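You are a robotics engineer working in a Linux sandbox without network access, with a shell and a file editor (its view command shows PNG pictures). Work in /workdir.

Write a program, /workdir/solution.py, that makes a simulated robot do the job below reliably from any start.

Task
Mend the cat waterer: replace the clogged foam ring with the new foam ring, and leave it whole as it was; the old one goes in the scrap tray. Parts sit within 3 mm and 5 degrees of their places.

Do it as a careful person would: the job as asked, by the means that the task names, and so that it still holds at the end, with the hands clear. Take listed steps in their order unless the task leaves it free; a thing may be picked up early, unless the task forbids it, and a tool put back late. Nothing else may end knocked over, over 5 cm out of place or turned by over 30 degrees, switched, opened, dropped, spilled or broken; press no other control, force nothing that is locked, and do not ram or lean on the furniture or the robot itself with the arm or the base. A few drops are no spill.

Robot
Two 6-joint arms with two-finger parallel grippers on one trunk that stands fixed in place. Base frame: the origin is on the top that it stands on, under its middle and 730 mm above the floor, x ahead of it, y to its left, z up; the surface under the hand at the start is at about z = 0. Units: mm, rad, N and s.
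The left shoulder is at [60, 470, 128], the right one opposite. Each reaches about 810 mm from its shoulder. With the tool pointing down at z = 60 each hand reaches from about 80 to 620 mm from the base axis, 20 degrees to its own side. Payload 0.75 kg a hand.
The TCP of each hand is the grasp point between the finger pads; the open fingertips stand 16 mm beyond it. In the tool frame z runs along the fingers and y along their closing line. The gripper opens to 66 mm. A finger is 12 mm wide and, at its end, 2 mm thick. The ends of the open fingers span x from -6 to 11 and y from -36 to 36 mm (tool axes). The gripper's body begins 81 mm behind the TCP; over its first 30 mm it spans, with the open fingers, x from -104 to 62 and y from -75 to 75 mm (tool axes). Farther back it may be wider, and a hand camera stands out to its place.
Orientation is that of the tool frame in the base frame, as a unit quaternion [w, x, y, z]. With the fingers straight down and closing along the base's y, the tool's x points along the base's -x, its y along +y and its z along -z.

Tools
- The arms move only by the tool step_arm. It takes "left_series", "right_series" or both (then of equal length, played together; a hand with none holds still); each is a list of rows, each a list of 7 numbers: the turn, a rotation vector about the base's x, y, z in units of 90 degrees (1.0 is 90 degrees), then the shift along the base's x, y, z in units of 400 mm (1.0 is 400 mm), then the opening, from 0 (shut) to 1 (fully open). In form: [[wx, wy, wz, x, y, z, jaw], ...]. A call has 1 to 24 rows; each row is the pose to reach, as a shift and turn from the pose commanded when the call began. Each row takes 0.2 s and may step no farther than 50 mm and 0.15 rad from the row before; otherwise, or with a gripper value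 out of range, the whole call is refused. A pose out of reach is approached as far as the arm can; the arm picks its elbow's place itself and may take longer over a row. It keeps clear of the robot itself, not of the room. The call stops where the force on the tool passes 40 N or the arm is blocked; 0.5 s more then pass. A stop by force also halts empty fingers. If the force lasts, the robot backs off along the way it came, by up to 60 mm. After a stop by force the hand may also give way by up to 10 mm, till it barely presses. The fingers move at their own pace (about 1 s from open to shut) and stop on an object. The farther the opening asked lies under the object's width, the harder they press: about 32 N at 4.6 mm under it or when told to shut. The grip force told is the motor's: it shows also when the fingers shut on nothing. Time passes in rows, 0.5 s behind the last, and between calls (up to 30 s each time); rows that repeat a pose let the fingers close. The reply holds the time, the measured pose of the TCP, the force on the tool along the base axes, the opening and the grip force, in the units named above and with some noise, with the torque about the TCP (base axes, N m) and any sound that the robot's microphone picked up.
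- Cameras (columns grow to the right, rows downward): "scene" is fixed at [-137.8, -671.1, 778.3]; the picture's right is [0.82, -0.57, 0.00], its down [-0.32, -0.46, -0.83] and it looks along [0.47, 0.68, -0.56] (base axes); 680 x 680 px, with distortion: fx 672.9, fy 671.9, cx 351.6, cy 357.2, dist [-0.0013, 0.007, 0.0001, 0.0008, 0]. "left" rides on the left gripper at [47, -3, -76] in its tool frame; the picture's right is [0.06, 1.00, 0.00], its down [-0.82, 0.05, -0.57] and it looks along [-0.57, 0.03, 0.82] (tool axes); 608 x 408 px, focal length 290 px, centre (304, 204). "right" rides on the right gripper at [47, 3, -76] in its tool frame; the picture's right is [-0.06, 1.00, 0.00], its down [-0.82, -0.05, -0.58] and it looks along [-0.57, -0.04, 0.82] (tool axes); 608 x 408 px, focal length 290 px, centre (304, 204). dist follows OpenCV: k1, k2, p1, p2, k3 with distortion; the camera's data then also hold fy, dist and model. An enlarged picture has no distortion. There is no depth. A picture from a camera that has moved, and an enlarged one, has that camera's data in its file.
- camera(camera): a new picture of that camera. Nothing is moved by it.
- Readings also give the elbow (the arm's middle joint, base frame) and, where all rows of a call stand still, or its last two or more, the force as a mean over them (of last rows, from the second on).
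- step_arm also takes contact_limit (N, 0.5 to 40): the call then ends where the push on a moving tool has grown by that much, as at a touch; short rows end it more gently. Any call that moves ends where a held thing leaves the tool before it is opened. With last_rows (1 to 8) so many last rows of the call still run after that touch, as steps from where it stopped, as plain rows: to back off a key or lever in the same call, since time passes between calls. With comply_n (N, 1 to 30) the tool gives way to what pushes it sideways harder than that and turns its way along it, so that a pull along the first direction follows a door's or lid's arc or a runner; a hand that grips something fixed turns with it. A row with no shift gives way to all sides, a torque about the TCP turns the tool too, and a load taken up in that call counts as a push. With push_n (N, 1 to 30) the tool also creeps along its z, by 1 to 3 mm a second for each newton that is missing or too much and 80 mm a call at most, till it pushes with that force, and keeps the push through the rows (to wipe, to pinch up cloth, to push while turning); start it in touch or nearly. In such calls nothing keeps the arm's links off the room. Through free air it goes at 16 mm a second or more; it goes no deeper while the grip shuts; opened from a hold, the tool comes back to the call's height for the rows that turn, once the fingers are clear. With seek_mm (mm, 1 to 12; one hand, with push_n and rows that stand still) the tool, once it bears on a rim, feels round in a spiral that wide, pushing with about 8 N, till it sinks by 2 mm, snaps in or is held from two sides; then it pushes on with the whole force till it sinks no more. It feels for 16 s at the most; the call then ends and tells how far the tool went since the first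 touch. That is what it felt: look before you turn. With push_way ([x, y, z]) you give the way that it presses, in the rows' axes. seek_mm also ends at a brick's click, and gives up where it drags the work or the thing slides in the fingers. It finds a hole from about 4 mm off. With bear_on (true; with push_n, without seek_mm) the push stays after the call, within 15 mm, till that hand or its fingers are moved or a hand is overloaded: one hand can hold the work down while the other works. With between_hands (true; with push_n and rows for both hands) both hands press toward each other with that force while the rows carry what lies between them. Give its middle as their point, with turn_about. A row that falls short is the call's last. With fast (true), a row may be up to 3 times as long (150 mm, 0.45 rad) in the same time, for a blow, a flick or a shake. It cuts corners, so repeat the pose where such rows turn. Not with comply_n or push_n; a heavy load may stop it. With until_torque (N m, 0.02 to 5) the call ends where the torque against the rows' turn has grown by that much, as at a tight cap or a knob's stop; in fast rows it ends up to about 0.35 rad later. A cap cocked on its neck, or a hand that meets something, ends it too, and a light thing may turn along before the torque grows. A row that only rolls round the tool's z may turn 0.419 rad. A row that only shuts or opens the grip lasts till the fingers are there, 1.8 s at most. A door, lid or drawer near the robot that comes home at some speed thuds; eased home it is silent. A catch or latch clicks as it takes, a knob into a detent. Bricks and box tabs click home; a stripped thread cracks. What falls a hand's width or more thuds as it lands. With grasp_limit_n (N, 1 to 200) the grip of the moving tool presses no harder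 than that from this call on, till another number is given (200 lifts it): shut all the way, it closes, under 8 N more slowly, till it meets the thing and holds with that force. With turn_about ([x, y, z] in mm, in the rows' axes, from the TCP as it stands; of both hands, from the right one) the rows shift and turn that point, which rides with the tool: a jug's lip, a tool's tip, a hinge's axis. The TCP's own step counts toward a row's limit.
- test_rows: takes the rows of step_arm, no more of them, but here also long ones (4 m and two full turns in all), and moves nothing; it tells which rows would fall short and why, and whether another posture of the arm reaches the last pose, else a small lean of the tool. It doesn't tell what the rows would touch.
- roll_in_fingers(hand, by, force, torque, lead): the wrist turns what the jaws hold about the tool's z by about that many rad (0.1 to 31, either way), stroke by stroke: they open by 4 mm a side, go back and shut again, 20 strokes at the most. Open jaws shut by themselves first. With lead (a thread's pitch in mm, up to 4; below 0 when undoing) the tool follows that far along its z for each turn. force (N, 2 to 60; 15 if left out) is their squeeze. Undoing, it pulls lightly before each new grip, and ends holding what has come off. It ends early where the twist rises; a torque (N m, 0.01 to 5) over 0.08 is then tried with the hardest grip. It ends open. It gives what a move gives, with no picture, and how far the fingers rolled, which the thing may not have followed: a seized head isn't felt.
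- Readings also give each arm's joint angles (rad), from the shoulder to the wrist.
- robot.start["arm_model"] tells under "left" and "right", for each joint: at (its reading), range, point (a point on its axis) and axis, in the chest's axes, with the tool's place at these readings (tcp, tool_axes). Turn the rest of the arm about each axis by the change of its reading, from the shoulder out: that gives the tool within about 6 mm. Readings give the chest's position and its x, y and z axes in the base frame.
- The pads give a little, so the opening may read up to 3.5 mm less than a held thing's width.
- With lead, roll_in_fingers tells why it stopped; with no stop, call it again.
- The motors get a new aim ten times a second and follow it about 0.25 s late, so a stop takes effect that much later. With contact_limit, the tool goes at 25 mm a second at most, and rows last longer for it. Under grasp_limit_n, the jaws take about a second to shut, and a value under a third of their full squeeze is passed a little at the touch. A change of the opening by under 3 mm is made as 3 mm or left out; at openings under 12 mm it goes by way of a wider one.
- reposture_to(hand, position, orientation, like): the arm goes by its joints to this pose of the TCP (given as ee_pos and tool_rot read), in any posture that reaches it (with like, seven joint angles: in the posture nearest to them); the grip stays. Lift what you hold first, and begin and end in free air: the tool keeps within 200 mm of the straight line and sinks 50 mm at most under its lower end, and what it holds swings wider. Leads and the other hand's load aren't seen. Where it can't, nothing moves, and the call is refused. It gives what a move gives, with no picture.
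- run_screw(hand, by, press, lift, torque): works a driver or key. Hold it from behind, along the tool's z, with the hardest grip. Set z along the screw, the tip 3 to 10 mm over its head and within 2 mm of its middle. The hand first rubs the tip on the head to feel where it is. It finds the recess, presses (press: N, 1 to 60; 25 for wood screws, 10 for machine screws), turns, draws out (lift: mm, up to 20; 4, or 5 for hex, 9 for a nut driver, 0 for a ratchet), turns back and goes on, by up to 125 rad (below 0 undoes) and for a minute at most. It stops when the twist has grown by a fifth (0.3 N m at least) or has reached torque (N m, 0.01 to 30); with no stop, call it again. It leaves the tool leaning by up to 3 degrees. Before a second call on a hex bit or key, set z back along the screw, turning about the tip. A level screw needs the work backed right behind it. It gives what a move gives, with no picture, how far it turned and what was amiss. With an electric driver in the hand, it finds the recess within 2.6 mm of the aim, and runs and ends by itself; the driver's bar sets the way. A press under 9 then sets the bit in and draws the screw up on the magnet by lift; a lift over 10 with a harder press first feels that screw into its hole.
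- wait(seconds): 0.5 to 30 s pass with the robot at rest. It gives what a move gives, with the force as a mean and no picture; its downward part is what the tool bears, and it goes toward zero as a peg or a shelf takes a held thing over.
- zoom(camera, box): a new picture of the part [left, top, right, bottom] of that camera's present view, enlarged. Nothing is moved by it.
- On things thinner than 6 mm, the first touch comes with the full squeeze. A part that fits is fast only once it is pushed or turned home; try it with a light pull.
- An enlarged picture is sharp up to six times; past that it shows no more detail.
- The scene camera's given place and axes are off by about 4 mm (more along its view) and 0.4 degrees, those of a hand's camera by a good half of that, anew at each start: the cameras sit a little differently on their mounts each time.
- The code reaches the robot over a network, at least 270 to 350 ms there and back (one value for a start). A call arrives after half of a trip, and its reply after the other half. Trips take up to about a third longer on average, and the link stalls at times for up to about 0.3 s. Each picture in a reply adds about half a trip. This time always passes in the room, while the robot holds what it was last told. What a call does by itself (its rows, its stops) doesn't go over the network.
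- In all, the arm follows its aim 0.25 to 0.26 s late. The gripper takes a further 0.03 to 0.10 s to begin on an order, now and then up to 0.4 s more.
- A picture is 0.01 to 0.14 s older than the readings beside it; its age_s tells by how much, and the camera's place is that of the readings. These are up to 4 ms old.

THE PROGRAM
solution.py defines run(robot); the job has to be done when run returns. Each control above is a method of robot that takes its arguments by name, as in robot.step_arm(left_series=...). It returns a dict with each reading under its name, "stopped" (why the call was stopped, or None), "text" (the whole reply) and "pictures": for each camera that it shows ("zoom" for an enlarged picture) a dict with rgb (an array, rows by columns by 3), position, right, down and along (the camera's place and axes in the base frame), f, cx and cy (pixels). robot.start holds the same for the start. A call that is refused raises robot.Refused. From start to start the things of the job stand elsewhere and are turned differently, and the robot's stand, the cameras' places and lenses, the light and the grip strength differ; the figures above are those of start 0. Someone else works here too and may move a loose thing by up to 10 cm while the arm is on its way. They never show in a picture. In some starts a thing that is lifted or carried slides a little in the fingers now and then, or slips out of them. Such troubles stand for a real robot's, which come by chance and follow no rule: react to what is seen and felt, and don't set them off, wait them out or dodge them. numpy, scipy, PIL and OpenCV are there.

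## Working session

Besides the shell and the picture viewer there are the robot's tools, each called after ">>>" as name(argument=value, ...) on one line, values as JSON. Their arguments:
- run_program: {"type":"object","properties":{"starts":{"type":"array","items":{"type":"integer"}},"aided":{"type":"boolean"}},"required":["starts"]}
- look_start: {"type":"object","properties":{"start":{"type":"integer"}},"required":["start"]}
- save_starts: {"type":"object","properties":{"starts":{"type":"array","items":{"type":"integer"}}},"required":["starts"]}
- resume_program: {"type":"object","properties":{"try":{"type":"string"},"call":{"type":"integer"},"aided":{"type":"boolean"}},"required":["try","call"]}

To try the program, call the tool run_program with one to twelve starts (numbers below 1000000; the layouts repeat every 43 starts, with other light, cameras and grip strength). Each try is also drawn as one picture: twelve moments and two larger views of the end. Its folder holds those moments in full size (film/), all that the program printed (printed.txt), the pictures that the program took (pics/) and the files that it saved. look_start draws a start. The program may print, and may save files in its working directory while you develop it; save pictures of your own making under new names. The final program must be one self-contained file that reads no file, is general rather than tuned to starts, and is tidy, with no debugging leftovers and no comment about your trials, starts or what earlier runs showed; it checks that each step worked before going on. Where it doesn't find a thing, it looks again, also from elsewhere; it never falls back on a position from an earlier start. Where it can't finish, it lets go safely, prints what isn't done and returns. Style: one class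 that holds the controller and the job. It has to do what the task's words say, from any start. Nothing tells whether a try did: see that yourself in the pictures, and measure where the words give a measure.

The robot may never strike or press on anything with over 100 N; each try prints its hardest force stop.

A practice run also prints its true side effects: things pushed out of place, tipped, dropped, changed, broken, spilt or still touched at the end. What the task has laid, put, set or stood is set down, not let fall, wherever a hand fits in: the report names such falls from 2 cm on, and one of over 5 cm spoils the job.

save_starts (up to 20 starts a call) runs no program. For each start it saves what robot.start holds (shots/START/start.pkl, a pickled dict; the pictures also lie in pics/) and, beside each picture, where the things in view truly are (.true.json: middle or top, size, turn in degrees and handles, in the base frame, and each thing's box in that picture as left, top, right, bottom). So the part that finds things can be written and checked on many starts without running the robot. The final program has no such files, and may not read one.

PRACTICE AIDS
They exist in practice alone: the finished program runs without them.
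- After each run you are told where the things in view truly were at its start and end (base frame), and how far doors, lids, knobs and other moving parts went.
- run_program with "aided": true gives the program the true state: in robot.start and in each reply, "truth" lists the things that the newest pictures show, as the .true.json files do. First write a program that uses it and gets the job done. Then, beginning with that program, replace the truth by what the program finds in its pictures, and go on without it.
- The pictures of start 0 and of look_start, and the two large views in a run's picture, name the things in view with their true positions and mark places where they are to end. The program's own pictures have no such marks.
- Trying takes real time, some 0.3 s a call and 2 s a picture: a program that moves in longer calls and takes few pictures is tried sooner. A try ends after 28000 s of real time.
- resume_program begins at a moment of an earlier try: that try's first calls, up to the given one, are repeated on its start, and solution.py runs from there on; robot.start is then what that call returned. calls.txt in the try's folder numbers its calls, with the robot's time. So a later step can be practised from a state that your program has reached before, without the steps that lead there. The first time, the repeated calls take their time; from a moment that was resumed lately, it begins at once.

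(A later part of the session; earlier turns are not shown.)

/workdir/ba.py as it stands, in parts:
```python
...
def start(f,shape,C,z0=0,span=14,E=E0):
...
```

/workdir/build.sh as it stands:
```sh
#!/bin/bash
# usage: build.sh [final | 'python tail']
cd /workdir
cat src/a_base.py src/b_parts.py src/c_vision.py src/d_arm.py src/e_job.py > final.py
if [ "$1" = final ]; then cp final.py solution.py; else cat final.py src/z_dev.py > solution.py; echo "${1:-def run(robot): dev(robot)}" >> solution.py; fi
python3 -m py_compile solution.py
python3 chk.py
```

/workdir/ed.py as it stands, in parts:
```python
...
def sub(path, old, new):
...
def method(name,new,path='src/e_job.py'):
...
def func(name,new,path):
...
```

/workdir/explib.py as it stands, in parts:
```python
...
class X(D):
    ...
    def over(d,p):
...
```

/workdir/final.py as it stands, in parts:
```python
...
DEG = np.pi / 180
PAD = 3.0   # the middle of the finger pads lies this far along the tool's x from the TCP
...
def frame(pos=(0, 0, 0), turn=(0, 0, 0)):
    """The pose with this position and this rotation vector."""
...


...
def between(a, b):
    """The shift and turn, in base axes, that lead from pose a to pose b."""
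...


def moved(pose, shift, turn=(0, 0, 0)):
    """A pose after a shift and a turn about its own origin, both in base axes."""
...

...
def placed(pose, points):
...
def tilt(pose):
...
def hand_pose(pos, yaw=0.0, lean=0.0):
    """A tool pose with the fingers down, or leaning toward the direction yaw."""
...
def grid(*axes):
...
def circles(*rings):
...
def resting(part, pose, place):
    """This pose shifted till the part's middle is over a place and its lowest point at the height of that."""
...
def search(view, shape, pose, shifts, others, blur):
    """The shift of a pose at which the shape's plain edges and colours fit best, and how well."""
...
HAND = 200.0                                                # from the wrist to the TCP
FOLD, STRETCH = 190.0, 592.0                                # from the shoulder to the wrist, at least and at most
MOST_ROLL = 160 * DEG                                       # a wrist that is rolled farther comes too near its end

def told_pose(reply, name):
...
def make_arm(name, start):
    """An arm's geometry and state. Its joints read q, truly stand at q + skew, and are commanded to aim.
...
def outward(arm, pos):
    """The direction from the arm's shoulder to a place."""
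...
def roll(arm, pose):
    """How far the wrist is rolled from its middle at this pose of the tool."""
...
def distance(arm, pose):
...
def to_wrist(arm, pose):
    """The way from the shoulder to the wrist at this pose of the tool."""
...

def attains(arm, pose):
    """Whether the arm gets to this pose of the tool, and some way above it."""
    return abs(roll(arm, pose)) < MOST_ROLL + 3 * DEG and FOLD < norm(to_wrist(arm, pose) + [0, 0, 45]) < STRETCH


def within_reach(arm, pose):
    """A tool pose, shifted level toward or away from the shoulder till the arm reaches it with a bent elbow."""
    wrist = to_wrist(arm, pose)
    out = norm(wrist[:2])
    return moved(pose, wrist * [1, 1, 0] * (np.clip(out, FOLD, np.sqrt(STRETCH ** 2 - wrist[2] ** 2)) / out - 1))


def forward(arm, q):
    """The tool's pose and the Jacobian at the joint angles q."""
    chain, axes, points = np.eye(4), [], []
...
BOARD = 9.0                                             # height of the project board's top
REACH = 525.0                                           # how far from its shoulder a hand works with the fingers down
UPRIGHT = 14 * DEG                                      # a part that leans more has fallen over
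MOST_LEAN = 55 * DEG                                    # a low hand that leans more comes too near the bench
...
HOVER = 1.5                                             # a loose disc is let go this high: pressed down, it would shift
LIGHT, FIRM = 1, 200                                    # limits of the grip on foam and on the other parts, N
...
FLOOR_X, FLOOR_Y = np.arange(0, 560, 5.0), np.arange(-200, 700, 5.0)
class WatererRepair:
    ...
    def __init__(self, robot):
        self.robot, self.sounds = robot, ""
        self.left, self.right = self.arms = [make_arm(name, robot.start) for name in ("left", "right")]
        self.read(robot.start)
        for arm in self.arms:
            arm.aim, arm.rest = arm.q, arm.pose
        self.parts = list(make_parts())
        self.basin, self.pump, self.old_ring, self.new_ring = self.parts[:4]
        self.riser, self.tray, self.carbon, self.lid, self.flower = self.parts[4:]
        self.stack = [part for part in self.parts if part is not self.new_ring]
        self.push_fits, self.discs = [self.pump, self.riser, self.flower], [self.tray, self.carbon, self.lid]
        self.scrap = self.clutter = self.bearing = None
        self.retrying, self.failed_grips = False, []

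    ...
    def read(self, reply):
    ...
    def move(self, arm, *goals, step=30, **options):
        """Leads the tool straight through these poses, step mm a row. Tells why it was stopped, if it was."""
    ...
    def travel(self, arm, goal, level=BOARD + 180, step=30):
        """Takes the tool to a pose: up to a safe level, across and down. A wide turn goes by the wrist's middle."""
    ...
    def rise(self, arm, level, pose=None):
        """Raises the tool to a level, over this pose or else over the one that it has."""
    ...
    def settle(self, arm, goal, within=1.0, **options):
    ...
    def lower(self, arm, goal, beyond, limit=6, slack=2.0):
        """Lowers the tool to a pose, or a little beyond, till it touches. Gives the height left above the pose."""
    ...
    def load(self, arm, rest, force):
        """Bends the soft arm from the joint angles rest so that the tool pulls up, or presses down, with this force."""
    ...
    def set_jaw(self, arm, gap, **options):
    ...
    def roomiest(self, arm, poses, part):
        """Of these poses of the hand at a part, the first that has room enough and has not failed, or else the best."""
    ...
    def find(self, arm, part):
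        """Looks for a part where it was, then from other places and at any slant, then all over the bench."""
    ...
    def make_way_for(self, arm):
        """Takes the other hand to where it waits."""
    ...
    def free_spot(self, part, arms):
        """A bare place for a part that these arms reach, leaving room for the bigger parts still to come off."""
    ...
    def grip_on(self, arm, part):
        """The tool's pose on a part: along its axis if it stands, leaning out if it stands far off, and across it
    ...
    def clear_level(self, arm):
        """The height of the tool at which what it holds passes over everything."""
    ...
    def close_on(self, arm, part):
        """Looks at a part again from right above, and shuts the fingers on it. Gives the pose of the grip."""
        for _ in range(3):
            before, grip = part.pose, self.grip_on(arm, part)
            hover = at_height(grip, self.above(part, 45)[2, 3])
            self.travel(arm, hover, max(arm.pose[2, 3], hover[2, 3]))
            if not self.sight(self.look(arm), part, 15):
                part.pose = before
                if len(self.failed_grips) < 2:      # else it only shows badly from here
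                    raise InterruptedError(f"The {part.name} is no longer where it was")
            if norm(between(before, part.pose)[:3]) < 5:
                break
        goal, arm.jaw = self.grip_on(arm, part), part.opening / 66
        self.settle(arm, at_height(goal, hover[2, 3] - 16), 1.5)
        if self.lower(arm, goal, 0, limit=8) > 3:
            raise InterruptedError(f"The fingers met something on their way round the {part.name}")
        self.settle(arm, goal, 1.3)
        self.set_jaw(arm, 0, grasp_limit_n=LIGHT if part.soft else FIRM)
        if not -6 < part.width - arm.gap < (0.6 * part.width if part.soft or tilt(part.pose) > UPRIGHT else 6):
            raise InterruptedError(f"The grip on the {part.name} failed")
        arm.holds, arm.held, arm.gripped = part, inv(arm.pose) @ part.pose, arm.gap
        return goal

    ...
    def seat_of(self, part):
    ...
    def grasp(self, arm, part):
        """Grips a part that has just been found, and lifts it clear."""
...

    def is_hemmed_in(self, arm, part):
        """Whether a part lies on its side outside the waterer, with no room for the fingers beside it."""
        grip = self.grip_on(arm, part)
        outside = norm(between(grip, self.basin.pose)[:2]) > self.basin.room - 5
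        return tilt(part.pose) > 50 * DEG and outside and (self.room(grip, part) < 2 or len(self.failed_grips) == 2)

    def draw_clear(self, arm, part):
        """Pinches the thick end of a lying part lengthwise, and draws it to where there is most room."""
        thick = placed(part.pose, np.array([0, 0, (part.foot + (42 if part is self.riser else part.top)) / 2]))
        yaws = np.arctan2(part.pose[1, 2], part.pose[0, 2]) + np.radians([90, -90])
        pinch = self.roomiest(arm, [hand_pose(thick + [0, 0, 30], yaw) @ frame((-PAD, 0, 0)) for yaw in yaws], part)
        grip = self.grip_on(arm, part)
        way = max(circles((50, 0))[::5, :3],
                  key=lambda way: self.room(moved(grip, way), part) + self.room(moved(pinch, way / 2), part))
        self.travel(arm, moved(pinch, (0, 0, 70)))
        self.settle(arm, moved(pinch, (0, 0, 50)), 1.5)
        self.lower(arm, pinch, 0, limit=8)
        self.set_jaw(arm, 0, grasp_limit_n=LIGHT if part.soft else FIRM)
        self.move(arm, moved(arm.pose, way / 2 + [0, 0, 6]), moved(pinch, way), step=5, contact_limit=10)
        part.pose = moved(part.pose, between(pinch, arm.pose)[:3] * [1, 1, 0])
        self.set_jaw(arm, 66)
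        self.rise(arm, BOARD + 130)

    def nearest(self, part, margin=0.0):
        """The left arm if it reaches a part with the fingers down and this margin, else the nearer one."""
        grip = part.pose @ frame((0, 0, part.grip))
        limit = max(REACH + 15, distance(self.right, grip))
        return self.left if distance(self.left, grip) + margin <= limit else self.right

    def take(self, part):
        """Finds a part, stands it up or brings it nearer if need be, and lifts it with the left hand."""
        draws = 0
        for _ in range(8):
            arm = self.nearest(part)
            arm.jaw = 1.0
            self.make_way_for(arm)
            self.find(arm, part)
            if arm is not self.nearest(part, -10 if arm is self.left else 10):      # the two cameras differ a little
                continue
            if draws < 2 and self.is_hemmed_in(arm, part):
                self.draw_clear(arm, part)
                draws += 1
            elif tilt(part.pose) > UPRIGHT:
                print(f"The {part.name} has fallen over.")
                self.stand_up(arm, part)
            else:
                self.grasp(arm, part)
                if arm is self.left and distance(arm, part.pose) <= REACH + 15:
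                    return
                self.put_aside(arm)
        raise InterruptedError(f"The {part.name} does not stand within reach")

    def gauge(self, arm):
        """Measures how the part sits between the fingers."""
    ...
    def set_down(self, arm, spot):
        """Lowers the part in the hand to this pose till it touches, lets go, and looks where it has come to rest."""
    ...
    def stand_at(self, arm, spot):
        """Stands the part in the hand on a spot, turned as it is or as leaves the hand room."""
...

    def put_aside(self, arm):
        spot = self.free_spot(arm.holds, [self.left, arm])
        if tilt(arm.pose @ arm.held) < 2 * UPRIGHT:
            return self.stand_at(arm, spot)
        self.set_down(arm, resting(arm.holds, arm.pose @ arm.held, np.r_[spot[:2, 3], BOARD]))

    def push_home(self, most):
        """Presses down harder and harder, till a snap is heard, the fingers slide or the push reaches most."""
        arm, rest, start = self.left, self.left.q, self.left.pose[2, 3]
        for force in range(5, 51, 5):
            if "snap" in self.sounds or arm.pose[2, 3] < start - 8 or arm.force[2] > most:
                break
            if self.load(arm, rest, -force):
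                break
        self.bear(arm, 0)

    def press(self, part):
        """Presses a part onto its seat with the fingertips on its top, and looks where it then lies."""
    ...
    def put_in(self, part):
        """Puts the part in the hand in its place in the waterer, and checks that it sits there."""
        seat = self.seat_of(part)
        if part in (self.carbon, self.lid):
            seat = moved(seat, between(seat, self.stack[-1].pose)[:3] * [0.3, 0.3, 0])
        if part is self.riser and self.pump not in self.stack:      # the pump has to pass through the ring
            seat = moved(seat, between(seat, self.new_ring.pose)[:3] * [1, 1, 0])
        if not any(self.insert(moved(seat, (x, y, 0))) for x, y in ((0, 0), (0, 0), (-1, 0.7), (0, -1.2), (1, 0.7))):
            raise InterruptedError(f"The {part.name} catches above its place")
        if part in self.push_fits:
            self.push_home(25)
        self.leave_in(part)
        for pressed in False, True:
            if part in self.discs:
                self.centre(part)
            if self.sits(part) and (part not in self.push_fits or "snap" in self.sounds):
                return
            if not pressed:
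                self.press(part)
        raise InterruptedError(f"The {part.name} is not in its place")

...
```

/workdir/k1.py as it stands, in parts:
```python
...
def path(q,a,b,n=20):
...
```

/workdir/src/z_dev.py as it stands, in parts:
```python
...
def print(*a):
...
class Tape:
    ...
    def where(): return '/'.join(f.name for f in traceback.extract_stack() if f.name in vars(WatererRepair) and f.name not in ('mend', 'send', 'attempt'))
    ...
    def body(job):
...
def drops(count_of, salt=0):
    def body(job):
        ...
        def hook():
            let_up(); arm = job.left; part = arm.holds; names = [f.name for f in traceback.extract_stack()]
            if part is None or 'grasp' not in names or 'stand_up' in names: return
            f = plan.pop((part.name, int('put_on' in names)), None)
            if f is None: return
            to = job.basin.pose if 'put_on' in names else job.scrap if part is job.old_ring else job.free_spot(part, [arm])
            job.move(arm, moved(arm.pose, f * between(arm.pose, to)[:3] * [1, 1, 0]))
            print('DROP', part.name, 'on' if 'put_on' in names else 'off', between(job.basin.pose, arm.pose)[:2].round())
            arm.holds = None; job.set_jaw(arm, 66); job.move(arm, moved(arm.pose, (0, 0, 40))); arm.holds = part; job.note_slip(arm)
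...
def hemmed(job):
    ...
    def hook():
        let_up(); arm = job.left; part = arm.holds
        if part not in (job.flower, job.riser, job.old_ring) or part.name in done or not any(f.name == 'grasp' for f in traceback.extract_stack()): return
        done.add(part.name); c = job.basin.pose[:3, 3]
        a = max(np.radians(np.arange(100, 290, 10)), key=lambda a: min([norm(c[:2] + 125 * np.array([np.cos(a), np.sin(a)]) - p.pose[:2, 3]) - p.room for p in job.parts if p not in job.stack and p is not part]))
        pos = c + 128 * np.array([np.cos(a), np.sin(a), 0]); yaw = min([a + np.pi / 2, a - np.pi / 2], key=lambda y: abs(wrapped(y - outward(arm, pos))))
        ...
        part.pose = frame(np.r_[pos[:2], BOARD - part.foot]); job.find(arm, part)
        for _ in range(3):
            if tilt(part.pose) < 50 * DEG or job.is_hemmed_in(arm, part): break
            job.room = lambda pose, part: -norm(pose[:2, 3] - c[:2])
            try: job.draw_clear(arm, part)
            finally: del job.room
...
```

>>> run_program(starts=[3,137,109,146], aided=true)

```text
start 3: the program ran to its end; ended at 371 s after 200 calls; force stops 0; side effects: none; picture: runs/079_start3/film.png
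truly, at the start (base frame, mm): new foam ring middle [230.0, -92.0, 25.0], turned 138.0 degrees; filter tray middle [360.0, 150.0, 77.0], turned -90.0 degrees; carbon filter middle [360.0, 150.0, 77.0], turned -90.0 degrees; steel top middle [360.0, 150.0, 91.0], turned -90.0 degrees; riser tube middle [360.0, 150.0, 90.0], turned -90.0 degrees; flower spout middle [360.0, 150.0, 131.0], turned -90.0 degrees; scrap top [310.0, 420.0, 13.0], turned -90.0 degrees; red shorts middle [304.0, -429.0, 34.0], its own corners (two of the hem, then the upper outer ends) [[258.0, -419.0, 1.0], [267.0, -548.0, 1.0], [371.0, -547.0, 5.0], [397.0, -399.0, 2.0]], the middle of its top edge [324.0, -505.0, 1.0], 18% lying open; waterer basin middle [360.0, 150.0, 44.0], turned -90.0 degrees; scrap tray middle [310.0, 420.0, 22.0], turned -90.0 degrees; grey project board middle [360.0, 150.0, 5.0], turned -90.0 degrees; address label middle [240.0, 660.0, 77.0], turned -90.0 degrees
truly, at the end (base frame, mm): new foam ring middle [230.0, -92.0, 25.0], turned 138.0 degrees; filter tray middle [360.0, 150.0, 77.0], turned -90.0 degrees; carbon filter middle [360.0, 150.0, 77.0], turned -90.0 degrees; steel top middle [360.0, 150.0, 91.0], turned -90.0 degrees; riser tube middle [360.0, 150.0, 90.0], turned -90.0 degrees; flower spout middle [360.0, 150.0, 131.0], turned -90.0 degrees; scrap top [310.0, 420.0, 13.0], turned -90.0 degrees; scrap tray middle [310.0, 420.0, 22.0], turned -90.0 degrees; waterer basin middle [360.0, 150.0, 44.0], turned -90.0 degrees; grey project board middle [360.0, 150.0, 5.0], turned -90.0 degrees; cat waterer leaflet middle [657.0, 150.0, 133.0], turned -90.0 degrees; red shorts middle [304.0, -429.0, 34.0], its own corners (two of the hem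, then the upper outer ends) [[258.0, -419.0, 1.0], [267.0, -548.0, 1.0], [371.0, -547.0, 5.0], [397.0, -399.0, 2.0]], the middle of its top edge [324.0, -505.0, 1.0], 18% lying open; label feeder middle [266.0, 660.0, 40.0], turned -90.0 degrees; address label middle [240.0, 660.0, 77.0], turned -90.0 degrees
A mean [-0.48, -0.03, 0.22] rms [0.97, 0.68, 0.24] max [1.8 1.7 0.3]
B mean [-0.41, -0.23, 0.23] rms [0.62, 0.54, 0.28] max [1.1 1.4 0.5]
C mean [0.02, -0.19, 0.21] rms [0.64, 0.57, 0.25] max [1.  1.  0.4]
calls 200 time 370.4

start 137: the program ran to its end; ended at 334 s after 177 calls; force stops 0; side effects: none; picture: runs/079_start137/film.png
truly, at the start (base frame, mm): new foam ring middle [281.0, -93.0, 25.0], turned -105.0 degrees; filter tray middle [360.0, 150.0, 77.0], turned -90.0 degrees; steel top middle [360.0, 150.0, 91.0], turned -90.0 degrees; riser tube middle [360.0, 150.0, 90.0], turned -90.0 degrees; flower spout middle [360.0, 150.0, 131.0], turned -90.0 degrees; scrap top [310.0, 420.0, 13.0], turned -90.0 degrees; scrap tray middle [310.0, 420.0, 22.0], turned -90.0 degrees; red shorts middle [304.0, -429.0, 34.0], its own corners (two of the hem, then the upper outer ends) [[258.0, -419.0, 1.0], [267.0, -548.0, 1.0], [371.0, -547.0, 5.0], [397.0, -399.0, 2.0]], the middle of its top edge [324.0, -505.0, 1.0], 18% lying open; address label middle [240.0, 660.0, 77.0], turned -90.0 degrees; waterer basin middle [360.0, 150.0, 44.0], turned -90.0 degrees; label feeder middle [266.0, 660.0, 40.0], turned -90.0 degrees; grey project board middle [360.0, 150.0, 5.0], turned -90.0 degrees; cat waterer leaflet middle [657.0, 150.0, 133.0], turned -90.0 degrees; toy fish middle [97.0, 615.0, 13.0], turned -5.0 degrees
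truly, at the end (base frame, mm): new foam ring middle [281.0, -93.0, 25.0], turned -105.0 degrees; filter tray middle [360.0, 150.0, 77.0], turned -90.0 degrees; steel top middle [360.0, 150.0, 91.0], turned -90.0 degrees; riser tube middle [360.0, 150.0, 90.0], turned -90.0 degrees; flower spout middle [360.0, 150.0, 131.0], turned -90.0 degrees; scrap top [310.0, 420.0, 13.0], turned -90.0 degrees; scrap tray middle [310.0, 420.0, 22.0], turned -90.0 degrees; waterer basin middle [360.0, 150.0, 44.0], turned -90.0 degrees; grey project board middle [360.0, 150.0, 5.0], turned -90.0 degrees; cat waterer leaflet middle [657.0, 150.0, 133.0], turned -90.0 degrees; red shorts middle [304.0, -429.0, 34.0], its own corners (two of the hem, then the upper outer ends) [[258.0, -419.0, 1.0], [267.0, -548.0, 1.0], [371.0, -547.0, 5.0], [397.0, -399.0, 2.0]], the middle of its top edge [324.0, -505.0, 1.0], 18% lying open; label feeder middle [266.0, 660.0, 40.0], turned -90.0 degrees; address label middle [240.0, 660.0, 77.0], turned -90.0 degrees
A mean [-0.03, 0.06, 0.27] rms [0.77, 0.36, 0.28] max [1.9 0.6 0.4]
B mean [-0.43, 0.1, 0.25] rms [0.64, 0.64, 0.27] max [1.2 1.5 0.4]
C mean [-0.38, 0.04, 0.2] rms [0.63, 0.34, 0.22] max [1.3 0.7 0.4]
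calls 177 time 333.8

start 109: the program ran to its end; ended at 357 s after 188 calls; force stops 0; side effects: none; picture: runs/079_start109/film.png
truly, at the start (base frame, mm): new foam ring middle [313.0, -131.0, 25.0], turned 81.0 degrees; filter tray middle [360.0, 150.0, 77.0], turned -90.0 degrees; carbon filter middle [360.0, 150.0, 77.0], turned -90.0 degrees; steel top middle [360.0, 150.0, 91.0], turned -90.0 degrees; riser tube middle [360.0, 150.0, 90.0], turned -90.0 degrees; flower spout middle [360.0, 150.0, 131.0], turned -90.0 degrees; scrap top [310.0, 420.0, 13.0], turned -90.0 degrees; red shorts middle [304.0, -429.0, 34.0], its own corners (two of the hem, then the upper outer ends) [[258.0, -419.0, 1.0], [267.0, -548.0, 1.0], [371.0, -547.0, 5.0], [397.0, -399.0, 2.0]], the middle of its top edge [324.0, -505.0, 1.0], 18% lying open; scrap tray middle [310.0, 420.0, 22.0], turned -90.0 degrees; waterer basin middle [360.0, 150.0, 44.0], turned -90.0 degrees; address label middle [240.0, 660.0, 77.0], turned -90.0 degrees; grey project board middle [360.0, 150.0, 5.0], turned -90.0 degrees; label feeder middle [266.0, 660.0, 40.0], turned -90.0 degrees; toy fish middle [97.0, 615.0, 13.0], turned -5.0 degrees
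truly, at the end (base frame, mm): new foam ring middle [313.0, -131.0, 25.0], turned 81.0 degrees; filter tray middle [360.0, 150.0, 77.0], turned -90.0 degrees; carbon filter middle [360.0, 150.0, 77.0], turned -90.0 degrees; steel top middle [360.0, 150.0, 91.0], turned -90.0 degrees; riser tube middle [360.0, 150.0, 90.0], turned -90.0 degrees; flower spout middle [360.0, 150.0, 131.0], turned -90.0 degrees; scrap top [310.0, 420.0, 13.0], turned -90.0 degrees; scrap tray middle [310.0, 420.0, 22.0], turned -90.0 degrees; waterer basin middle [360.0, 150.0, 44.0], turned -90.0 degrees; grey project board middle [360.0, 150.0, 5.0], turned -90.0 degrees; cat waterer leaflet middle [657.0, 150.0, 133.0], turned -90.0 degrees; red shorts middle [304.0, -429.0, 34.0], its own corners (two of the hem, then the upper outer ends) [[258.0, -419.0, 1.0], [267.0, -548.0, 1.0], [371.0, -547.0, 5.0], [397.0, -399.0, 2.0]], the middle of its top edge [324.0, -505.0, 1.0], 18% lying open; label feeder middle [266.0, 660.0, 40.0], turned -90.0 degrees; address label middle [240.0, 660.0, 77.0], turned -90.0 degrees
A mean [-0.04, 0.12, 0.26] rms [1.03, 0.56, 0.29] max [2.2 0.8 0.4]
B mean [-0.14, 0.13, 0.18] rms [0.67, 0.41, 0.23] max [1.6 0.7 0.5]
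C mean [-0.69, -0.01, 0.21] rms [0.92, 0.54, 0.24] max [1.9 1.3 0.5]
calls 188 time 356.6

start 146: the program ran to its end; ended at 354 s after 190 calls; force stops 0; side effects: none; picture: runs/079_start146/film.png
truly, at the start (base frame, mm): new foam ring middle [277.0, -39.0, 25.0], turned 26.0 degrees; filter tray middle [360.0, 150.0, 77.0], turned -90.0 degrees; carbon filter middle [360.0, 150.0, 77.0], turned -90.0 degrees; steel top middle [360.0, 150.0, 91.0], turned -90.0 degrees; riser tube middle [360.0, 150.0, 90.0], turned -90.0 degrees; flower spout middle [360.0, 150.0, 131.0], turned -90.0 degrees; scrap top [310.0, 420.0, 13.0], turned -90.0 degrees; red shorts middle [304.0, -429.0, 34.0], its own corners (two of the hem, then the upper outer ends) [[258.0, -419.0, 1.0], [267.0, -548.0, 1.0], [371.0, -547.0, 5.0], [397.0, -399.0, 2.0]], the middle of its top edge [324.0, -505.0, 1.0], 18% lying open; scrap tray middle [310.0, 420.0, 22.0], turned -90.0 degrees; waterer basin middle [360.0, 150.0, 44.0], turned -90.0 degrees; grey project board middle [360.0, 150.0, 5.0], turned -90.0 degrees; address label middle [240.0, 660.0, 77.0], turned -90.0 degrees; label feeder middle [266.0, 660.0, 40.0], turned -90.0 degrees; cat waterer leaflet middle [657.0, 150.0, 133.0], turned -90.0 degrees
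truly, at the end (base frame, mm): new foam ring middle [277.0, -39.0, 25.0], turned 26.0 degrees; filter tray middle [360.0, 150.0, 77.0], turned -90.0 degrees; carbon filter middle [360.0, 150.0, 77.0], turned -90.0 degrees; steel top middle [360.0, 150.0, 91.0], turned -90.0 degrees; riser tube middle [360.0, 150.0, 90.0], turned -90.0 degrees; flower spout middle [360.0, 150.0, 131.0], turned -90.0 degrees; scrap top [310.0, 420.0, 13.0], turned -90.0 degrees; scrap tray middle [310.0, 420.0, 22.0], turned -90.0 degrees; waterer basin middle [360.0, 150.0, 44.0], turned -90.0 degrees; grey project board middle [360.0, 150.0, 5.0], turned -90.0 degrees; cat waterer leaflet middle [657.0, 150.0, 133.0], turned -90.0 degrees; red shorts middle [304.0, -429.0, 34.0], its own corners (two of the hem, then the upper outer ends) [[258.0, -419.0, 1.0], [267.0, -548.0, 1.0], [371.0, -547.0, 5.0], [397.0, -399.0, 2.0]], the middle of its top edge [324.0, -505.0, 1.0], 18% lying open; label feeder middle [266.0, 660.0, 40.0], turned -90.0 degrees; address label middle [240.0, 660.0, 77.0], turned -90.0 degrees
A mean [-0.76, 0.03, 0.21] rms [1.11, 0.51, 0.23] max [1.9 1.1 0.3]
B mean [-0.48, -0.45, 0.15] rms [0.7, 0.69, 0.16] max [1.2 1.6 0.3]
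C mean [-0.31, -0.11, 0.18] rms [0.63, 0.49, 0.2] max [1.3 0.9 0.3]
calls 190 time 353.9
```

```bash
cd /workdir && python3 - <<'E'
import glob,re,numpy as np,collections
Q=collections.defaultdict(list)
for f in sorted(glob.glob('runs/0[5-7]*/trace.txt')):
    L=open(f).read().split('\n')
    for i,l in enumerate(L):
        if 'insert/travel' in l:
            qs=[];j=i+1
            while ' see ' in L[j]:
                m=re.search(r'see locate ([a-z ]+) \[.* q ([\d.]+)',L[j]); qs.append(float(m.group(2))); j+=1
            if qs: Q[m.group(1)].append((max(qs),f.split('/')[1],l.split()[0]))
for k,v in Q.items(): print(k,len(v),sorted(v)[:5])
E
```

```text
filter tray 91 [(0.45, '053_start86', '216'), (0.71, '055_start99', '240'), (0.72, '074_start126', '245'), (0.73, '069_start119', '224'), (0.75, '074_start102', '225')]
new foam ring 90 [(0.3, '078_start3', '428'), (0.49, '065_start106', '151'), (0.51, '056_start82', '198'), (0.51, '065_start110', '183'), (0.54, '051_start66', '192')]
riser tube 88 [(0.58, '053_start81', '201'), (0.59, '069_start124', '182'), (0.59, '075_start148', '189'), (0.6, '065_start108', '179'), (0.6, '069_start114', '207')]
carbon filter 90 [(0.57, '056_start90', '318'), (0.58, '051_start65', '222'), (0.58, '074_start126', '283'), (0.59, '051_start71', '226'), (0.59, '053_start85', '241')]
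steel top 87 [(0.73, '075_start147', '258'), (0.74, '065_start102', '344'), (0.74, '074_start126', '319'), (0.75, '074_start102', '301'), (0.76, '074_start133', '267')]
flower spout 90 [(0.56, '055_start92', '281'), (0.57, '069_start124', '274'), (0.57, '075_start147', '283'), (0.58, '051_start71', '271'), (0.58, '051_start73', '269')]
pump 2 [(0.61, '074_start126', '179'), (0.64, '055_start96', '193')]
```

```bash
cd /workdir && python3 - <<'E'
from ed import *
method('insert','''
    def insert(self, seat, again):
        """Lowers the part in the hand onto its seat. Tells whether it got there without catching."""
        arm, part = self.left, self.left.holds
        entry = (122 if self.riser in self.stack else 51) + 7 - part.foot
        self.travel(arm, moved(seat @ inv(arm.held), (0, 0, entry + 20)), self.clear_level(arm), step=25)
        if not self.gauge(arm) and again:
            raise InterruptedError(f"The {part.name} has tipped in the fingers")
        goal = seat @ inv(arm.held)
        self.settle(arm, moved(goal, (0, 0, entry + 12)), 0.7)
        for height in entry + 6, entry:     # this takes up the joints' play
            self.move(arm, moved(goal, (0, 0, height)), step=3.5)
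        self.sounds = ""
        if self.pump not in self.stack and self.riser not in self.stack:        # nothing leads it to the axis
            if self.lower(arm, moved(goal, (0, 0, 12)), 0) > 5:
                return False
            goal = self.seat_of(part) @ inv(arm.held)
            self.settle(arm, moved(goal, (0, 0, 8)), 0.7, contact_limit=10)
        if part in self.push_fits or part.soft:
            return self.lower(arm, goal, 6, slack=4) < 8
        if self.lower(arm, moved(goal, (0, 0, 2.5)), 0) > 2.5:
            return False
        self.settle(arm, moved(goal, (0, 0, HOVER)), 0.6, contact_limit=10)
        return True
''')
sub(E,'''        if not any(self.insert(moved(seat, (x, y, 0))) for x, y in ((0, 0), (0, 0), (-1, 0.7), (0, -1.2), (1, 0.7))):
''','''        nudges = (0, 0, 0), (0, 0, 0), (-1, 0.7, 0), (0, -1.2, 0), (1, 0.7, 0)
        if not any(self.insert(moved(seat, nudge), count > 0) for count, nudge in enumerate(nudges)):
''')
method('free_spot','''
    def free_spots(self, part, arms):
        """Bare places for a part that these arms reach, the best first. They leave room for the bigger parts that
        are still to come off."""
        spots = grid(FLOOR_X, FLOOR_Y)
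        taken = [(other.pose[:2, 3], other.room) for other in self.parts
                 if other is self.basin or other not in self.stack + [part] and other.pose is not None]
        taken += [(self.scrap[:2, 3], 70), (np.zeros(2), 70)] + [(arm.points[0, :2], 110) for arm in self.arms]
        ranges = np.array([norm(spots - arm.points[0, :2], axis=1) for arm in arms])
        usable = (ranges.max(0) < REACH) & (ranges.min(0) > 200)
        later = [other for other in self.stack[1:] if other.room > part.room and self.old_ring in self.stack]
        for each in sorted(later, key=lambda other: -other.room) + [part]:
            room = np.min([norm(spots - place, axis=1) - size for place, size in taken], axis=0) - each.room
            disc = cv2.getStructuringElement(cv2.MORPH_ELLIPSE, (2 * int(each.room / 5) + 3,) * 2).astype(np.float32)
            rough = cv2.filter2D(self.clutter, -1, disc).ravel()
            cost = rough + 5 * np.maximum(0, 18 - room) + 0.2 * norm(spots - taken[0][0], axis=1)
            cost = np.where(usable & (room > 0), cost, 1e6 - 20 * room + 1e6 * ~usable)
            taken.append((spots[cost.argmin()], each.room))
        best = []
        for spot in spots[cost.argsort()[:np.sum(cost < cost.min() + 80)]]:
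            best += [spot] * all(norm(spot - other) > 40 for other in best)
        return [frame((*spot, BOARD - part.foot)) for spot in best]
''')
s=open(E).read()
import re
m=re.search(r'    def stand_up\(.*?\n\n(?=    def )',s,re.S); s=s[:m.start()]+s[m.end():]; open(E,'w').write(s)
method('put_aside','''
    def put_aside(self, arm):
        """Stands the part in the hand on a free spot. One that is held aslant goes where the leaning hand has room,
        and as nearly upright as the wrist can turn it."""
        part, spots = arm.holds, self.free_spots(arm.holds, [self.left, arm])
        lean, height = np.arctan2(-arm.held[0, 2], -arm.held[2, 2]), inv(arm.held)[2, 3] - part.foot
        if abs(lean) < UPRIGHT:
            return self.stand_at(arm, spots[0])
        lean, hands = min(lean, MOST_LEAN + (20 * DEG if height > 45 else 0)), []
        for spot, yaw in itertools.product(spots, np.radians([30, -30, 60, -60, 90, -90])):
            place = np.r_[spot[:2, 3], BOARD]
            hand = hand_pose(place, outward(arm, place) + yaw, lean)
            hands.append(resting(part, hand @ arm.held, place) @ inv(arm.held))
        self.failed_poses.append(self.roomiest(arm, hands, part))
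        self.set_down(arm, self.failed_poses[-1] @ arm.held)
        self.failed_poses.pop()
''')
method('is_hemmed_in','''
    def is_hemmed_in(self, arm, part):
        """Whether a part lies on its side outside the waterer, where the fingers don't get round it."""
        grip = self.grip_on(arm, part)
        outside = norm(between(grip, self.basin.pose)[:2]) > self.basin.room - 5
        tight = self.room(grip, part) < 2 or not attains(arm, grip) or len(self.failed_poses) == 2
        return tilt(part.pose) > 50 * DEG and outside and tight
''')
method('draw_clear','''
    def draw_clear(self, arm, part):
        """Pinches the thick end of a lying part lengthwise, and draws it toward where it is easy to grip."""
        thick = placed(part.pose, np.array([0, 0, (part.foot + (42 if part is self.riser else part.top)) / 2]))
        yaws = np.arctan2(part.pose[1, 2], part.pose[0, 2]) + np.radians([90, -90])
        pinches = [leaned_out(arm, hand_pose(thick + [0, 0, 18], yaw)) @ frame((-PAD, 0, -12)) for yaw in yaws]
        pinch, grip = self.roomiest(arm, pinches, part), self.grip_on(arm, part)

        def merit(way):
            beyond = max(0, abs(distance(arm, moved(grip, way)) - (REACH - 150)) - 150)
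            return self.room(moved(grip, way), part) + 2 * self.room(moved(pinch, way / 2), part) - beyond
        way = max(circles((50, 0))[::5, :3], key=merit)
        self.travel(arm, within_reach(arm, moved(pinch, (0, 0, 65))))
        self.settle(arm, moved(pinch, (0, 0, 45)), 1.5)
        self.lower(arm, pinch, 0, limit=8)
        self.set_jaw(arm, 0, grasp_limit_n=LIGHT if part.soft else FIRM)
        self.move(arm, moved(arm.pose, way / 2 + [0, 0, 6]), moved(pinch, way), step=5, contact_limit=10)
        part.pose = moved(part.pose, between(pinch, arm.pose)[:3] * [1, 1, 0])
        self.set_jaw(arm, 66)
        self.rise(arm, BOARD + 130)
''')
method('take','''
    def take(self, part):
        """Finds a part, stands it up or brings it nearer if need be, and lifts it with the left hand."""
        draws = 0
        for _ in range(8):
            arm = self.nearest(part)
            arm.jaw = 1.0
            self.make_way_for(arm)
            self.find(arm, part)
            if arm is not self.nearest(part, -10 if arm is self.left else 10):      # the two cameras differ a little
                continue
            if draws < 2 and self.is_hemmed_in(arm, part):
                self.draw_clear(arm, part)
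                draws += 1
                continue
            self.grasp(arm, part)
            if tilt(part.pose) > UPRIGHT:
                print(f"The {part.name} had fallen over.")
            elif arm is self.left and distance(arm, part.pose) <= REACH + 15:
                return
            self.put_aside(arm)
        raise InterruptedError(f"The {part.name} does not stand within reach")
''')
s=open(E).read().replace('failed_grips','failed_poses'); open(E,'w').write(s)
func('attains','''
def attains(arm, pose):
    """Whether the arm gets to this pose of the tool, and some way above it. The wrist of a leaning hand has to stay
    ahead of the robot's body."""
    wrist = to_wrist(arm, pose)
    ahead = wrist[0] > min(10, pose[0, 3] - arm.points[1, 0] - 20)
    return ahead and abs(roll(arm, pose)) < MOST_ROLL + 3 * DEG and FOLD < norm(wrist + [0, 0, 45]) < STRETCH


def leaned_out(arm, pose):
    """A tool pose, leaned away from the shoulder by as much as it lies beyond the reach."""
    ahead, lean = outward(arm, pose[:3, 3]), np.arcsin(np.clip((distance(arm, pose) - REACH) / HAND, 0, 0.6))
    return moved(pose, (0, 0, 0), (lean * np.sin(ahead), -lean * np.cos(ahead), 0))
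''',D)
sub(E,'''REACH = 525.0                                           # how far from its shoulder a hand works with the fingers down
''','')
sub(D,'''MOST_ROLL = 160''','''REACH = 525.0                                               # how far from its shoulder a hand works with fingers down
MOST_ROLL = 160''')
s=open('src/z_dev.py').read().replace("job.free_spot(part, [arm])","job.free_spots(part, [arm])[0]").replace("or 'stand_up' in names","or tilt(part.pose) > UPRIGHT"); open('src/z_dev.py','w').write(s)
E
./build.sh "def run(robot): dev(robot, body=hemmed)"; grep -n "free_spot\b\|stand_up" src/*.py; cat chk.py; python3 - <<'E'
import pickle,sys
sys.path.insert(0,'/workdir')
import final as F
st=pickle.load(open('/workdir/shots/0/start.pkl','rb')); a=F.make_arm('left',st); print(a.points.round())
E
```

```text
"""undefined globals / unknown methods / unused things in final.py"""
import dis,builtins,re,types
src=open('/workdir/final.py').read(); g={}; code=compile(src,'f','exec'); exec(code,g)
def walk(c):
    for i in dis.get_instructions(c):
        if i.opname in('LOAD_GLOBAL',) and i.argval not in g and not hasattr(builtins,i.argval): print('undefined',i.argval,c.co_name)
    for k in c.co_consts:
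        if isinstance(k,types.CodeType): walk(k)
walk(code)
W=g['WatererRepair']
for m in set(re.findall(r'self\.(\w+)\(',src)):
    if not hasattr(W,m): print('no method',m)
for n in re.findall(r'def (\w+)',src)+re.findall(r'^([A-Z_]+) =',src,re.M):
    if len(re.findall(r'\b%s\b'%n,src))<2 and n not in('run','__init__'): print('unused',n)
for i,l in enumerate(src.split('\n')):
    if len(l)>120: print('long',i+1,l.strip()[:50])
[[ 60. 470.  80.]
 [ 60. 470. 128.]
 [ 34. 488. 432.]
 [184. 383. 514.]
 [258. 330. 554.]
 [258. 331. 449.]]
```

```bash
cd /workdir && python3 - <<'E'
from ed import *
sub(E,'''            beyond = max(0, abs(distance(arm, moved(grip, way)) - (REACH - 150)) - 150)
            return self.room(moved(grip, way), part) + 2 * self.room(moved(pinch, way / 2), part) - beyond
''','''            room = min(15, self.room(moved(grip, way), part)) + min(15, self.room(moved(pinch, way / 2), part))
            return room - abs(distance(arm, moved(grip, way)) - (FOLD + REACH) / 2) / 5
''')
E
./build.sh "def run(robot): dev(robot, body=hemmed)"; grep -l "would meet" runs/*/trace.txt; python3 - <<'E'
import pickle,sys,subprocess,numpy as np
sys.path.insert(0,'/workdir')
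import final as F
for f in subprocess.getoutput('grep -l "would meet" runs/*/trace.txt').split():
    try: log=pickle.load(open(f.replace('trace.txt','log.pkl'),'rb'))
    except Exception as e: continue
    for k,l in enumerate(log):
        if 'would meet' in l[2].get('text',''):
            n='left' if 'left_series' in l[1] else 'right'
            P=F.told_pose(l[2],n); print(f,k,n,P[:3,3].round(),'wrist',F.placed(P,np.array([0,0,-200])).round(),'x axis',P[:3,0].round(1)); break
E
```

```text
runs/029_start27/trace.txt
runs/056_start93/trace.txt
runs/058_start93/trace.txt
runs/078_start1/trace.txt
runs/078_start2/trace.txt
runs/029_start27/trace.txt 165 left [179. 371.  73.] wrist [187. 374. 273.] x axis [-1.  -0.1  0. ]
runs/056_start93/trace.txt 223 left [  9.  56. 154.] wrist [ 18.  57. 354.] x axis [-1.  0.  0.]
runs/058_start93/trace.txt 14 left [63. 56. 74.] wrist [ 37.  39. 271.] x axis [0.5 0.9 0.1]
runs/078_start1/trace.txt 271 left [147. -47. 142.] wrist [ -4.   5. 264.] x axis [-0.5  0.3 -0.8]
runs/078_start2/trace.txt 188 left [ 68. 269.  85.] wrist [-102.  346.  156.] x axis [-0.4  0.1 -0.9]
```

>>> run_program(starts=[1,2,3,4], aided=true)

```text
start 1: the program ran to its end; ended at 791 s after 316 calls; force stops 1, the hardest at 49 N; side effects: none; picture: runs/080_start1/film.png
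truly, at the start (base frame, mm): new foam ring middle [261.0, -11.0, 25.0], turned -179.0 degrees; filter tray middle [360.0, 200.0, 77.0], turned -90.0 degrees; carbon filter middle [360.0, 200.0, 77.0], turned -90.0 degrees; steel top middle [360.0, 200.0, 91.0], turned -90.0 degrees; riser tube middle [360.0, 200.0, 90.0], turned -90.0 degrees; flower spout middle [360.0, 200.0, 131.0], turned -90.0 degrees; scrap top [310.0, 470.0, 13.0], turned -90.0 degrees; red shorts middle [304.0, -379.0, 34.0], its own corners (two of the hem, then the upper outer ends) [[258.0, -369.0, 1.0], [267.0, -498.0, 1.0], [371.0, -497.0, 5.0], [397.0, -349.0, 2.0]], the middle of its top edge [324.0, -455.0, 1.0], 18% lying open; scrap tray middle [310.0, 470.0, 22.0], turned -90.0 degrees; waterer basin middle [360.0, 200.0, 44.0], turned -90.0 degrees; grey project board middle [360.0, 200.0, 5.0], turned -90.0 degrees; address label middle [240.0, 710.0, 77.0], turned -90.0 degrees
truly, at the end (base frame, mm): new foam ring middle [261.0, -11.0, 25.0], turned -179.0 degrees; filter tray middle [228.0, 326.0, 27.0], turned -91.0 degrees; carbon filter middle [101.0, 218.0, 14.0], turned -90.0 degrees; steel top middle [452.0, 368.0, 27.0], turned -89.0 degrees; cordless pump middle [360.0, 200.0, 38.0], turned -90.0 degrees; riser tube middle [479.0, 520.0, 51.0], turned 72.0 degrees; flower spout middle [113.0, 81.0, 14.0], turned -118.0 degrees; clogged foam ring middle [391.0, 613.0, 23.0], turned 65.0 degrees; scrap top [310.0, 470.0, 13.0], turned -90.0 degrees; scrap tray middle [310.0, 470.0, 22.0], turned -90.0 degrees; address label middle [240.0, 710.0, 77.0], turned -90.0 degrees; red shorts middle [304.0, -379.0, 34.0], its own corners (two of the hem, then the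 upper outer ends) [[258.0, -369.0, 1.0], [267.0, -498.0, 1.0], [371.0, -497.0, 5.0], [397.0, -349.0, 2.0]], the middle of its top edge [324.0, -455.0, 1.0], 18% lying open; label feeder middle [266.0, 710.0, 40.0], turned -90.0 degrees; waterer basin middle [360.0, 200.0, 44.0], turned -90.0 degrees; grey project board middle [360.0, 200.0, 5.0], turned -90.0 degrees; toy fish middle [97.0, 665.0, 13.0], turned -5.0 degrees
truly, parts that move: small brown carton back top flap turns from 90 (shut) to 0 (open) degrees: 0 at the start, 0 to 0 on the way, 0 at the end; small brown carton back wall turns from 90 (shut) to 0 (open) degrees: 178 at the start, 178 to 178 on the way, 178 at the end
LAID flower spout 0 False 26
laid.
LAID riser tube 108 True -3
laid.
The riser tube had fallen over.
LAID clogged foam ring 90 True -2
laid.
The clogged foam ring had fallen over.
Something lies under the clogged foam ring.
The left hand fell short of its aim.
The left hand fell short of its aim.
The left hand fell short of its aim.
The left hand fell short of its aim.
Stopped, since a step failed again and again. Not done: put the clogged foam ring in the scrap tray; see that the pump sits; put on the new foam ring; put on the riser tube; put on the filter tray; put on the carbon filter; put on the steel top; put on the flower spout; take the hands clear.
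The left hand fell short of its aim.
The left hand fell short of its aim.
The left hand fell short of its aim.
The left hand fell short of its aim.
The left hand fell short of its aim.
The left hand fell short of its aim.
calls 316 time 790.8

start 2: the program ran to its end; ended at 1372 s after 532 calls; force stops 0; side effects: none; picture: runs/080_start2/film.png
truly, at the start (base frame, mm): new foam ring middle [229.0, -66.0, 25.0], turned 131.0 degrees; filter tray middle [360.0, 150.0, 77.0], turned -90.0 degrees; carbon filter middle [360.0, 150.0, 77.0], turned -90.0 degrees; steel top middle [360.0, 150.0, 91.0], turned -90.0 degrees; riser tube middle [360.0, 150.0, 90.0], turned -90.0 degrees; flower spout middle [360.0, 150.0, 131.0], turned -90.0 degrees; scrap top [310.0, 420.0, 13.0], turned -90.0 degrees; scrap tray middle [310.0, 420.0, 22.0], turned -90.0 degrees; red shorts middle [304.0, -429.0, 34.0], its own corners (two of the hem, then the upper outer ends) [[258.0, -419.0, 1.0], [267.0, -548.0, 1.0], [371.0, -547.0, 5.0], [397.0, -399.0, 2.0]], the middle of its top edge [324.0, -505.0, 1.0], 18% lying open; waterer basin middle [360.0, 150.0, 44.0], turned -90.0 degrees; grey project board middle [360.0, 150.0, 5.0], turned -90.0 degrees; address label middle [240.0, 660.0, 77.0], turned -90.0 degrees; label feeder middle [266.0, 660.0, 40.0], turned -90.0 degrees; cat waterer leaflet middle [657.0, 150.0, 133.0], turned -90.0 degrees
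truly, at the end (base frame, mm): filter tray middle [356.0, 139.0, 77.0], turned -90.0 degrees; carbon filter middle [356.0, 139.0, 77.0], turned -90.0 degrees; steel top middle [356.0, 139.0, 91.0], turned -90.0 degrees; flower spout middle [357.0, 138.0, 131.0], turned -135.0 degrees; clogged foam ring middle [311.0, 420.0, 29.0], turned -139.0 degrees; scrap top [310.0, 420.0, 13.0], turned -90.0 degrees; scrap tray middle [310.0, 420.0, 22.0], turned -90.0 degrees; red shorts middle [304.0, -429.0, 34.0], its own corners (two of the hem, then the upper outer ends) [[258.0, -419.0, 1.0], [267.0, -548.0, 1.0], [371.0, -547.0, 5.0], [397.0, -399.0, 2.0]], the middle of its top edge [324.0, -505.0, 1.0], 18% lying open; waterer basin middle [357.0, 138.0, 44.0], turned -85.0 degrees; grey project board middle [360.0, 150.0, 5.0], turned -90.0 degrees; address label middle [240.0, 660.0, 77.0], turned -90.0 degrees; label feeder middle [266.0, 660.0, 40.0], turned -90.0 degrees
LAID flower spout 51 True -1
laid.
The left hand fell short of its aim.
The riser tube had fallen over.
LAID clogged foam ring 90 True -2
laid.
The clogged foam ring had fallen over.
The waterer is mended.
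calls 532 time 1372.0

start 3: the program ran to its end; ended at 754 s after 270 calls; force stops 0; side effects: none; picture: runs/080_start3/film.png
truly, at the start (base frame, mm): new foam ring middle [230.0, -92.0, 25.0], turned 138.0 degrees; filter tray middle [360.0, 150.0, 77.0], turned -90.0 degrees; carbon filter middle [360.0, 150.0, 77.0], turned -90.0 degrees; steel top middle [360.0, 150.0, 91.0], turned -90.0 degrees; riser tube middle [360.0, 150.0, 90.0], turned -90.0 degrees; flower spout middle [360.0, 150.0, 131.0], turned -90.0 degrees; scrap top [310.0, 420.0, 13.0], turned -90.0 degrees; red shorts middle [304.0, -429.0, 34.0], its own corners (two of the hem, then the upper outer ends) [[258.0, -419.0, 1.0], [267.0, -548.0, 1.0], [371.0, -547.0, 5.0], [397.0, -399.0, 2.0]], the middle of its top edge [324.0, -505.0, 1.0], 18% lying open; waterer basin middle [360.0, 150.0, 44.0], turned -90.0 degrees; scrap tray middle [310.0, 420.0, 22.0], turned -90.0 degrees; grey project board middle [360.0, 150.0, 5.0], turned -90.0 degrees; address label middle [240.0, 660.0, 77.0], turned -90.0 degrees
truly, at the end (base frame, mm): new foam ring middle [230.0, -92.0, 25.0], turned 138.0 degrees; filter tray middle [230.0, 276.0, 27.0], turned -90.0 degrees; carbon filter middle [100.0, 172.0, 14.0], turned -91.0 degrees; steel top middle [462.0, 316.0, 27.0], turned -90.0 degrees; cordless pump middle [362.0, 150.0, 38.0], turned -91.0 degrees; riser tube middle [113.0, 17.0, 16.0], turned -57.0 degrees; flower spout middle [278.0, 15.0, 23.0], turned 178.0 degrees; clogged foam ring middle [362.0, 150.0, 31.0], turned -91.0 degrees; scrap top [310.0, 420.0, 13.0], turned -90.0 degrees; waterer basin middle [362.0, 150.0, 44.0], turned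 -91.0 degrees; grey project board middle [360.0, 150.0, 5.0], turned -90.0 degrees; red shorts middle [304.0, -429.0, 34.0], its own corners (two of the hem, then the upper outer ends) [[258.0, -419.0, 1.0], [267.0, -548.0, 1.0], [371.0, -547.0, 5.0], [397.0, -399.0, 2.0]], the middle of its top edge [324.0, -505.0, 1.0], 18% lying open; scrap tray middle [310.0, 420.0, 22.0], turned -90.0 degrees
LAID flower spout 0 False 25
laid.
LAID riser tube 98 True -3
laid.
The riser tube had fallen over.
The riser tube had fallen over.
The left hand fell short of its aim.
The left hand fell short of its aim.
The left hand fell short of its aim.
The left hand fell short of its aim.
The left hand fell short of its aim.
Stopped, since a step failed again and again. Not done: take off the riser tube; put the clogged foam ring in the scrap tray; see that the pump sits; put on the new foam ring; put on the riser tube; put on the filter tray; put on the carbon filter; put on the steel top; put on the flower spout; take the hands clear.
The left hand fell short of its aim.
The left hand fell short of its aim.
The left hand fell short of its aim.
The left hand fell short of its aim.
The left hand fell short of its aim.
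The left hand fell short of its aim.
calls 270 time 753.4

start 4: the program ran to its end; ended at 1342 s after 543 calls; force stops 0; side effects: none; picture: runs/080_start4/film.png
truly, at the start (base frame, mm): new foam ring middle [247.0, 18.0, 25.0], turned 178.0 degrees; filter tray middle [360.0, 150.0, 77.0], turned -90.0 degrees; carbon filter middle [360.0, 150.0, 77.0], turned -90.0 degrees; steel top middle [360.0, 150.0, 91.0], turned -90.0 degrees; riser tube middle [360.0, 150.0, 90.0], turned -90.0 degrees; flower spout middle [360.0, 150.0, 131.0], turned -90.0 degrees; scrap top [310.0, 420.0, 13.0], turned -90.0 degrees; scrap tray middle [310.0, 420.0, 22.0], turned -90.0 degrees; red shorts middle [304.0, -429.0, 34.0], its own corners (two of the hem, then the upper outer ends) [[258.0, -419.0, 1.0], [267.0, -548.0, 1.0], [371.0, -547.0, 5.0], [397.0, -399.0, 2.0]], the middle of its top edge [324.0, -505.0, 1.0], 18% lying open; waterer basin middle [360.0, 150.0, 44.0], turned -90.0 degrees; grey project board middle [360.0, 150.0, 5.0], turned -90.0 degrees; address label middle [240.0, 660.0, 77.0], turned -90.0 degrees; label feeder middle [266.0, 660.0, 40.0], turned -90.0 degrees; cat waterer leaflet middle [657.0, 150.0, 133.0], turned -90.0 degrees; toy fish middle [97.0, 615.0, 13.0], turned -5.0 degrees
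truly, at the end (base frame, mm): filter tray middle [360.0, 151.0, 77.0], turned -90.0 degrees; carbon filter middle [359.0, 152.0, 77.0], turned -90.0 degrees; steel top middle [360.0, 151.0, 91.0], turned -90.0 degrees; flower spout middle [359.0, 151.0, 131.0], turned -180.0 degrees; clogged foam ring middle [310.0, 419.0, 29.0], turned 89.0 degrees; scrap top [310.0, 420.0, 13.0], turned -90.0 degrees; scrap tray middle [310.0, 420.0, 22.0], turned -90.0 degrees; red shorts middle [304.0, -429.0, 34.0], its own corners (two of the hem, then the upper outer ends) [[258.0, -419.0, 1.0], [267.0, -548.0, 1.0], [371.0, -547.0, 5.0], [397.0, -399.0, 2.0]], the middle of its top edge [324.0, -505.0, 1.0], 18% lying open; waterer basin middle [359.0, 151.0, 44.0], turned -90.0 degrees; grey project board middle [360.0, 150.0, 5.0], turned -90.0 degrees; address label middle [240.0, 660.0, 77.0], turned -90.0 degrees; cat waterer leaflet middle [657.0, 150.0, 133.0], turned -90.0 degrees; label feeder middle [266.0, 660.0, 40.0], turned -90.0 degrees
truly, parts that move: small brown carton back top flap turns from 90 (shut) to 0 (open) degrees: 0 at the start, 0 to 0 on the way, 0 at the end
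LAID flower spout 52 True -11
laid.
The flower spout had fallen over.
The filter tray slipped from the fingers.
LAID riser tube 114 True -2
laid.
The riser tube had fallen over.
The clogged foam ring slipped from the fingers.
The clogged foam ring had fallen over.
The filter tray slipped from the fingers.
The waterer is mended.
calls 543 time 1341.7
```

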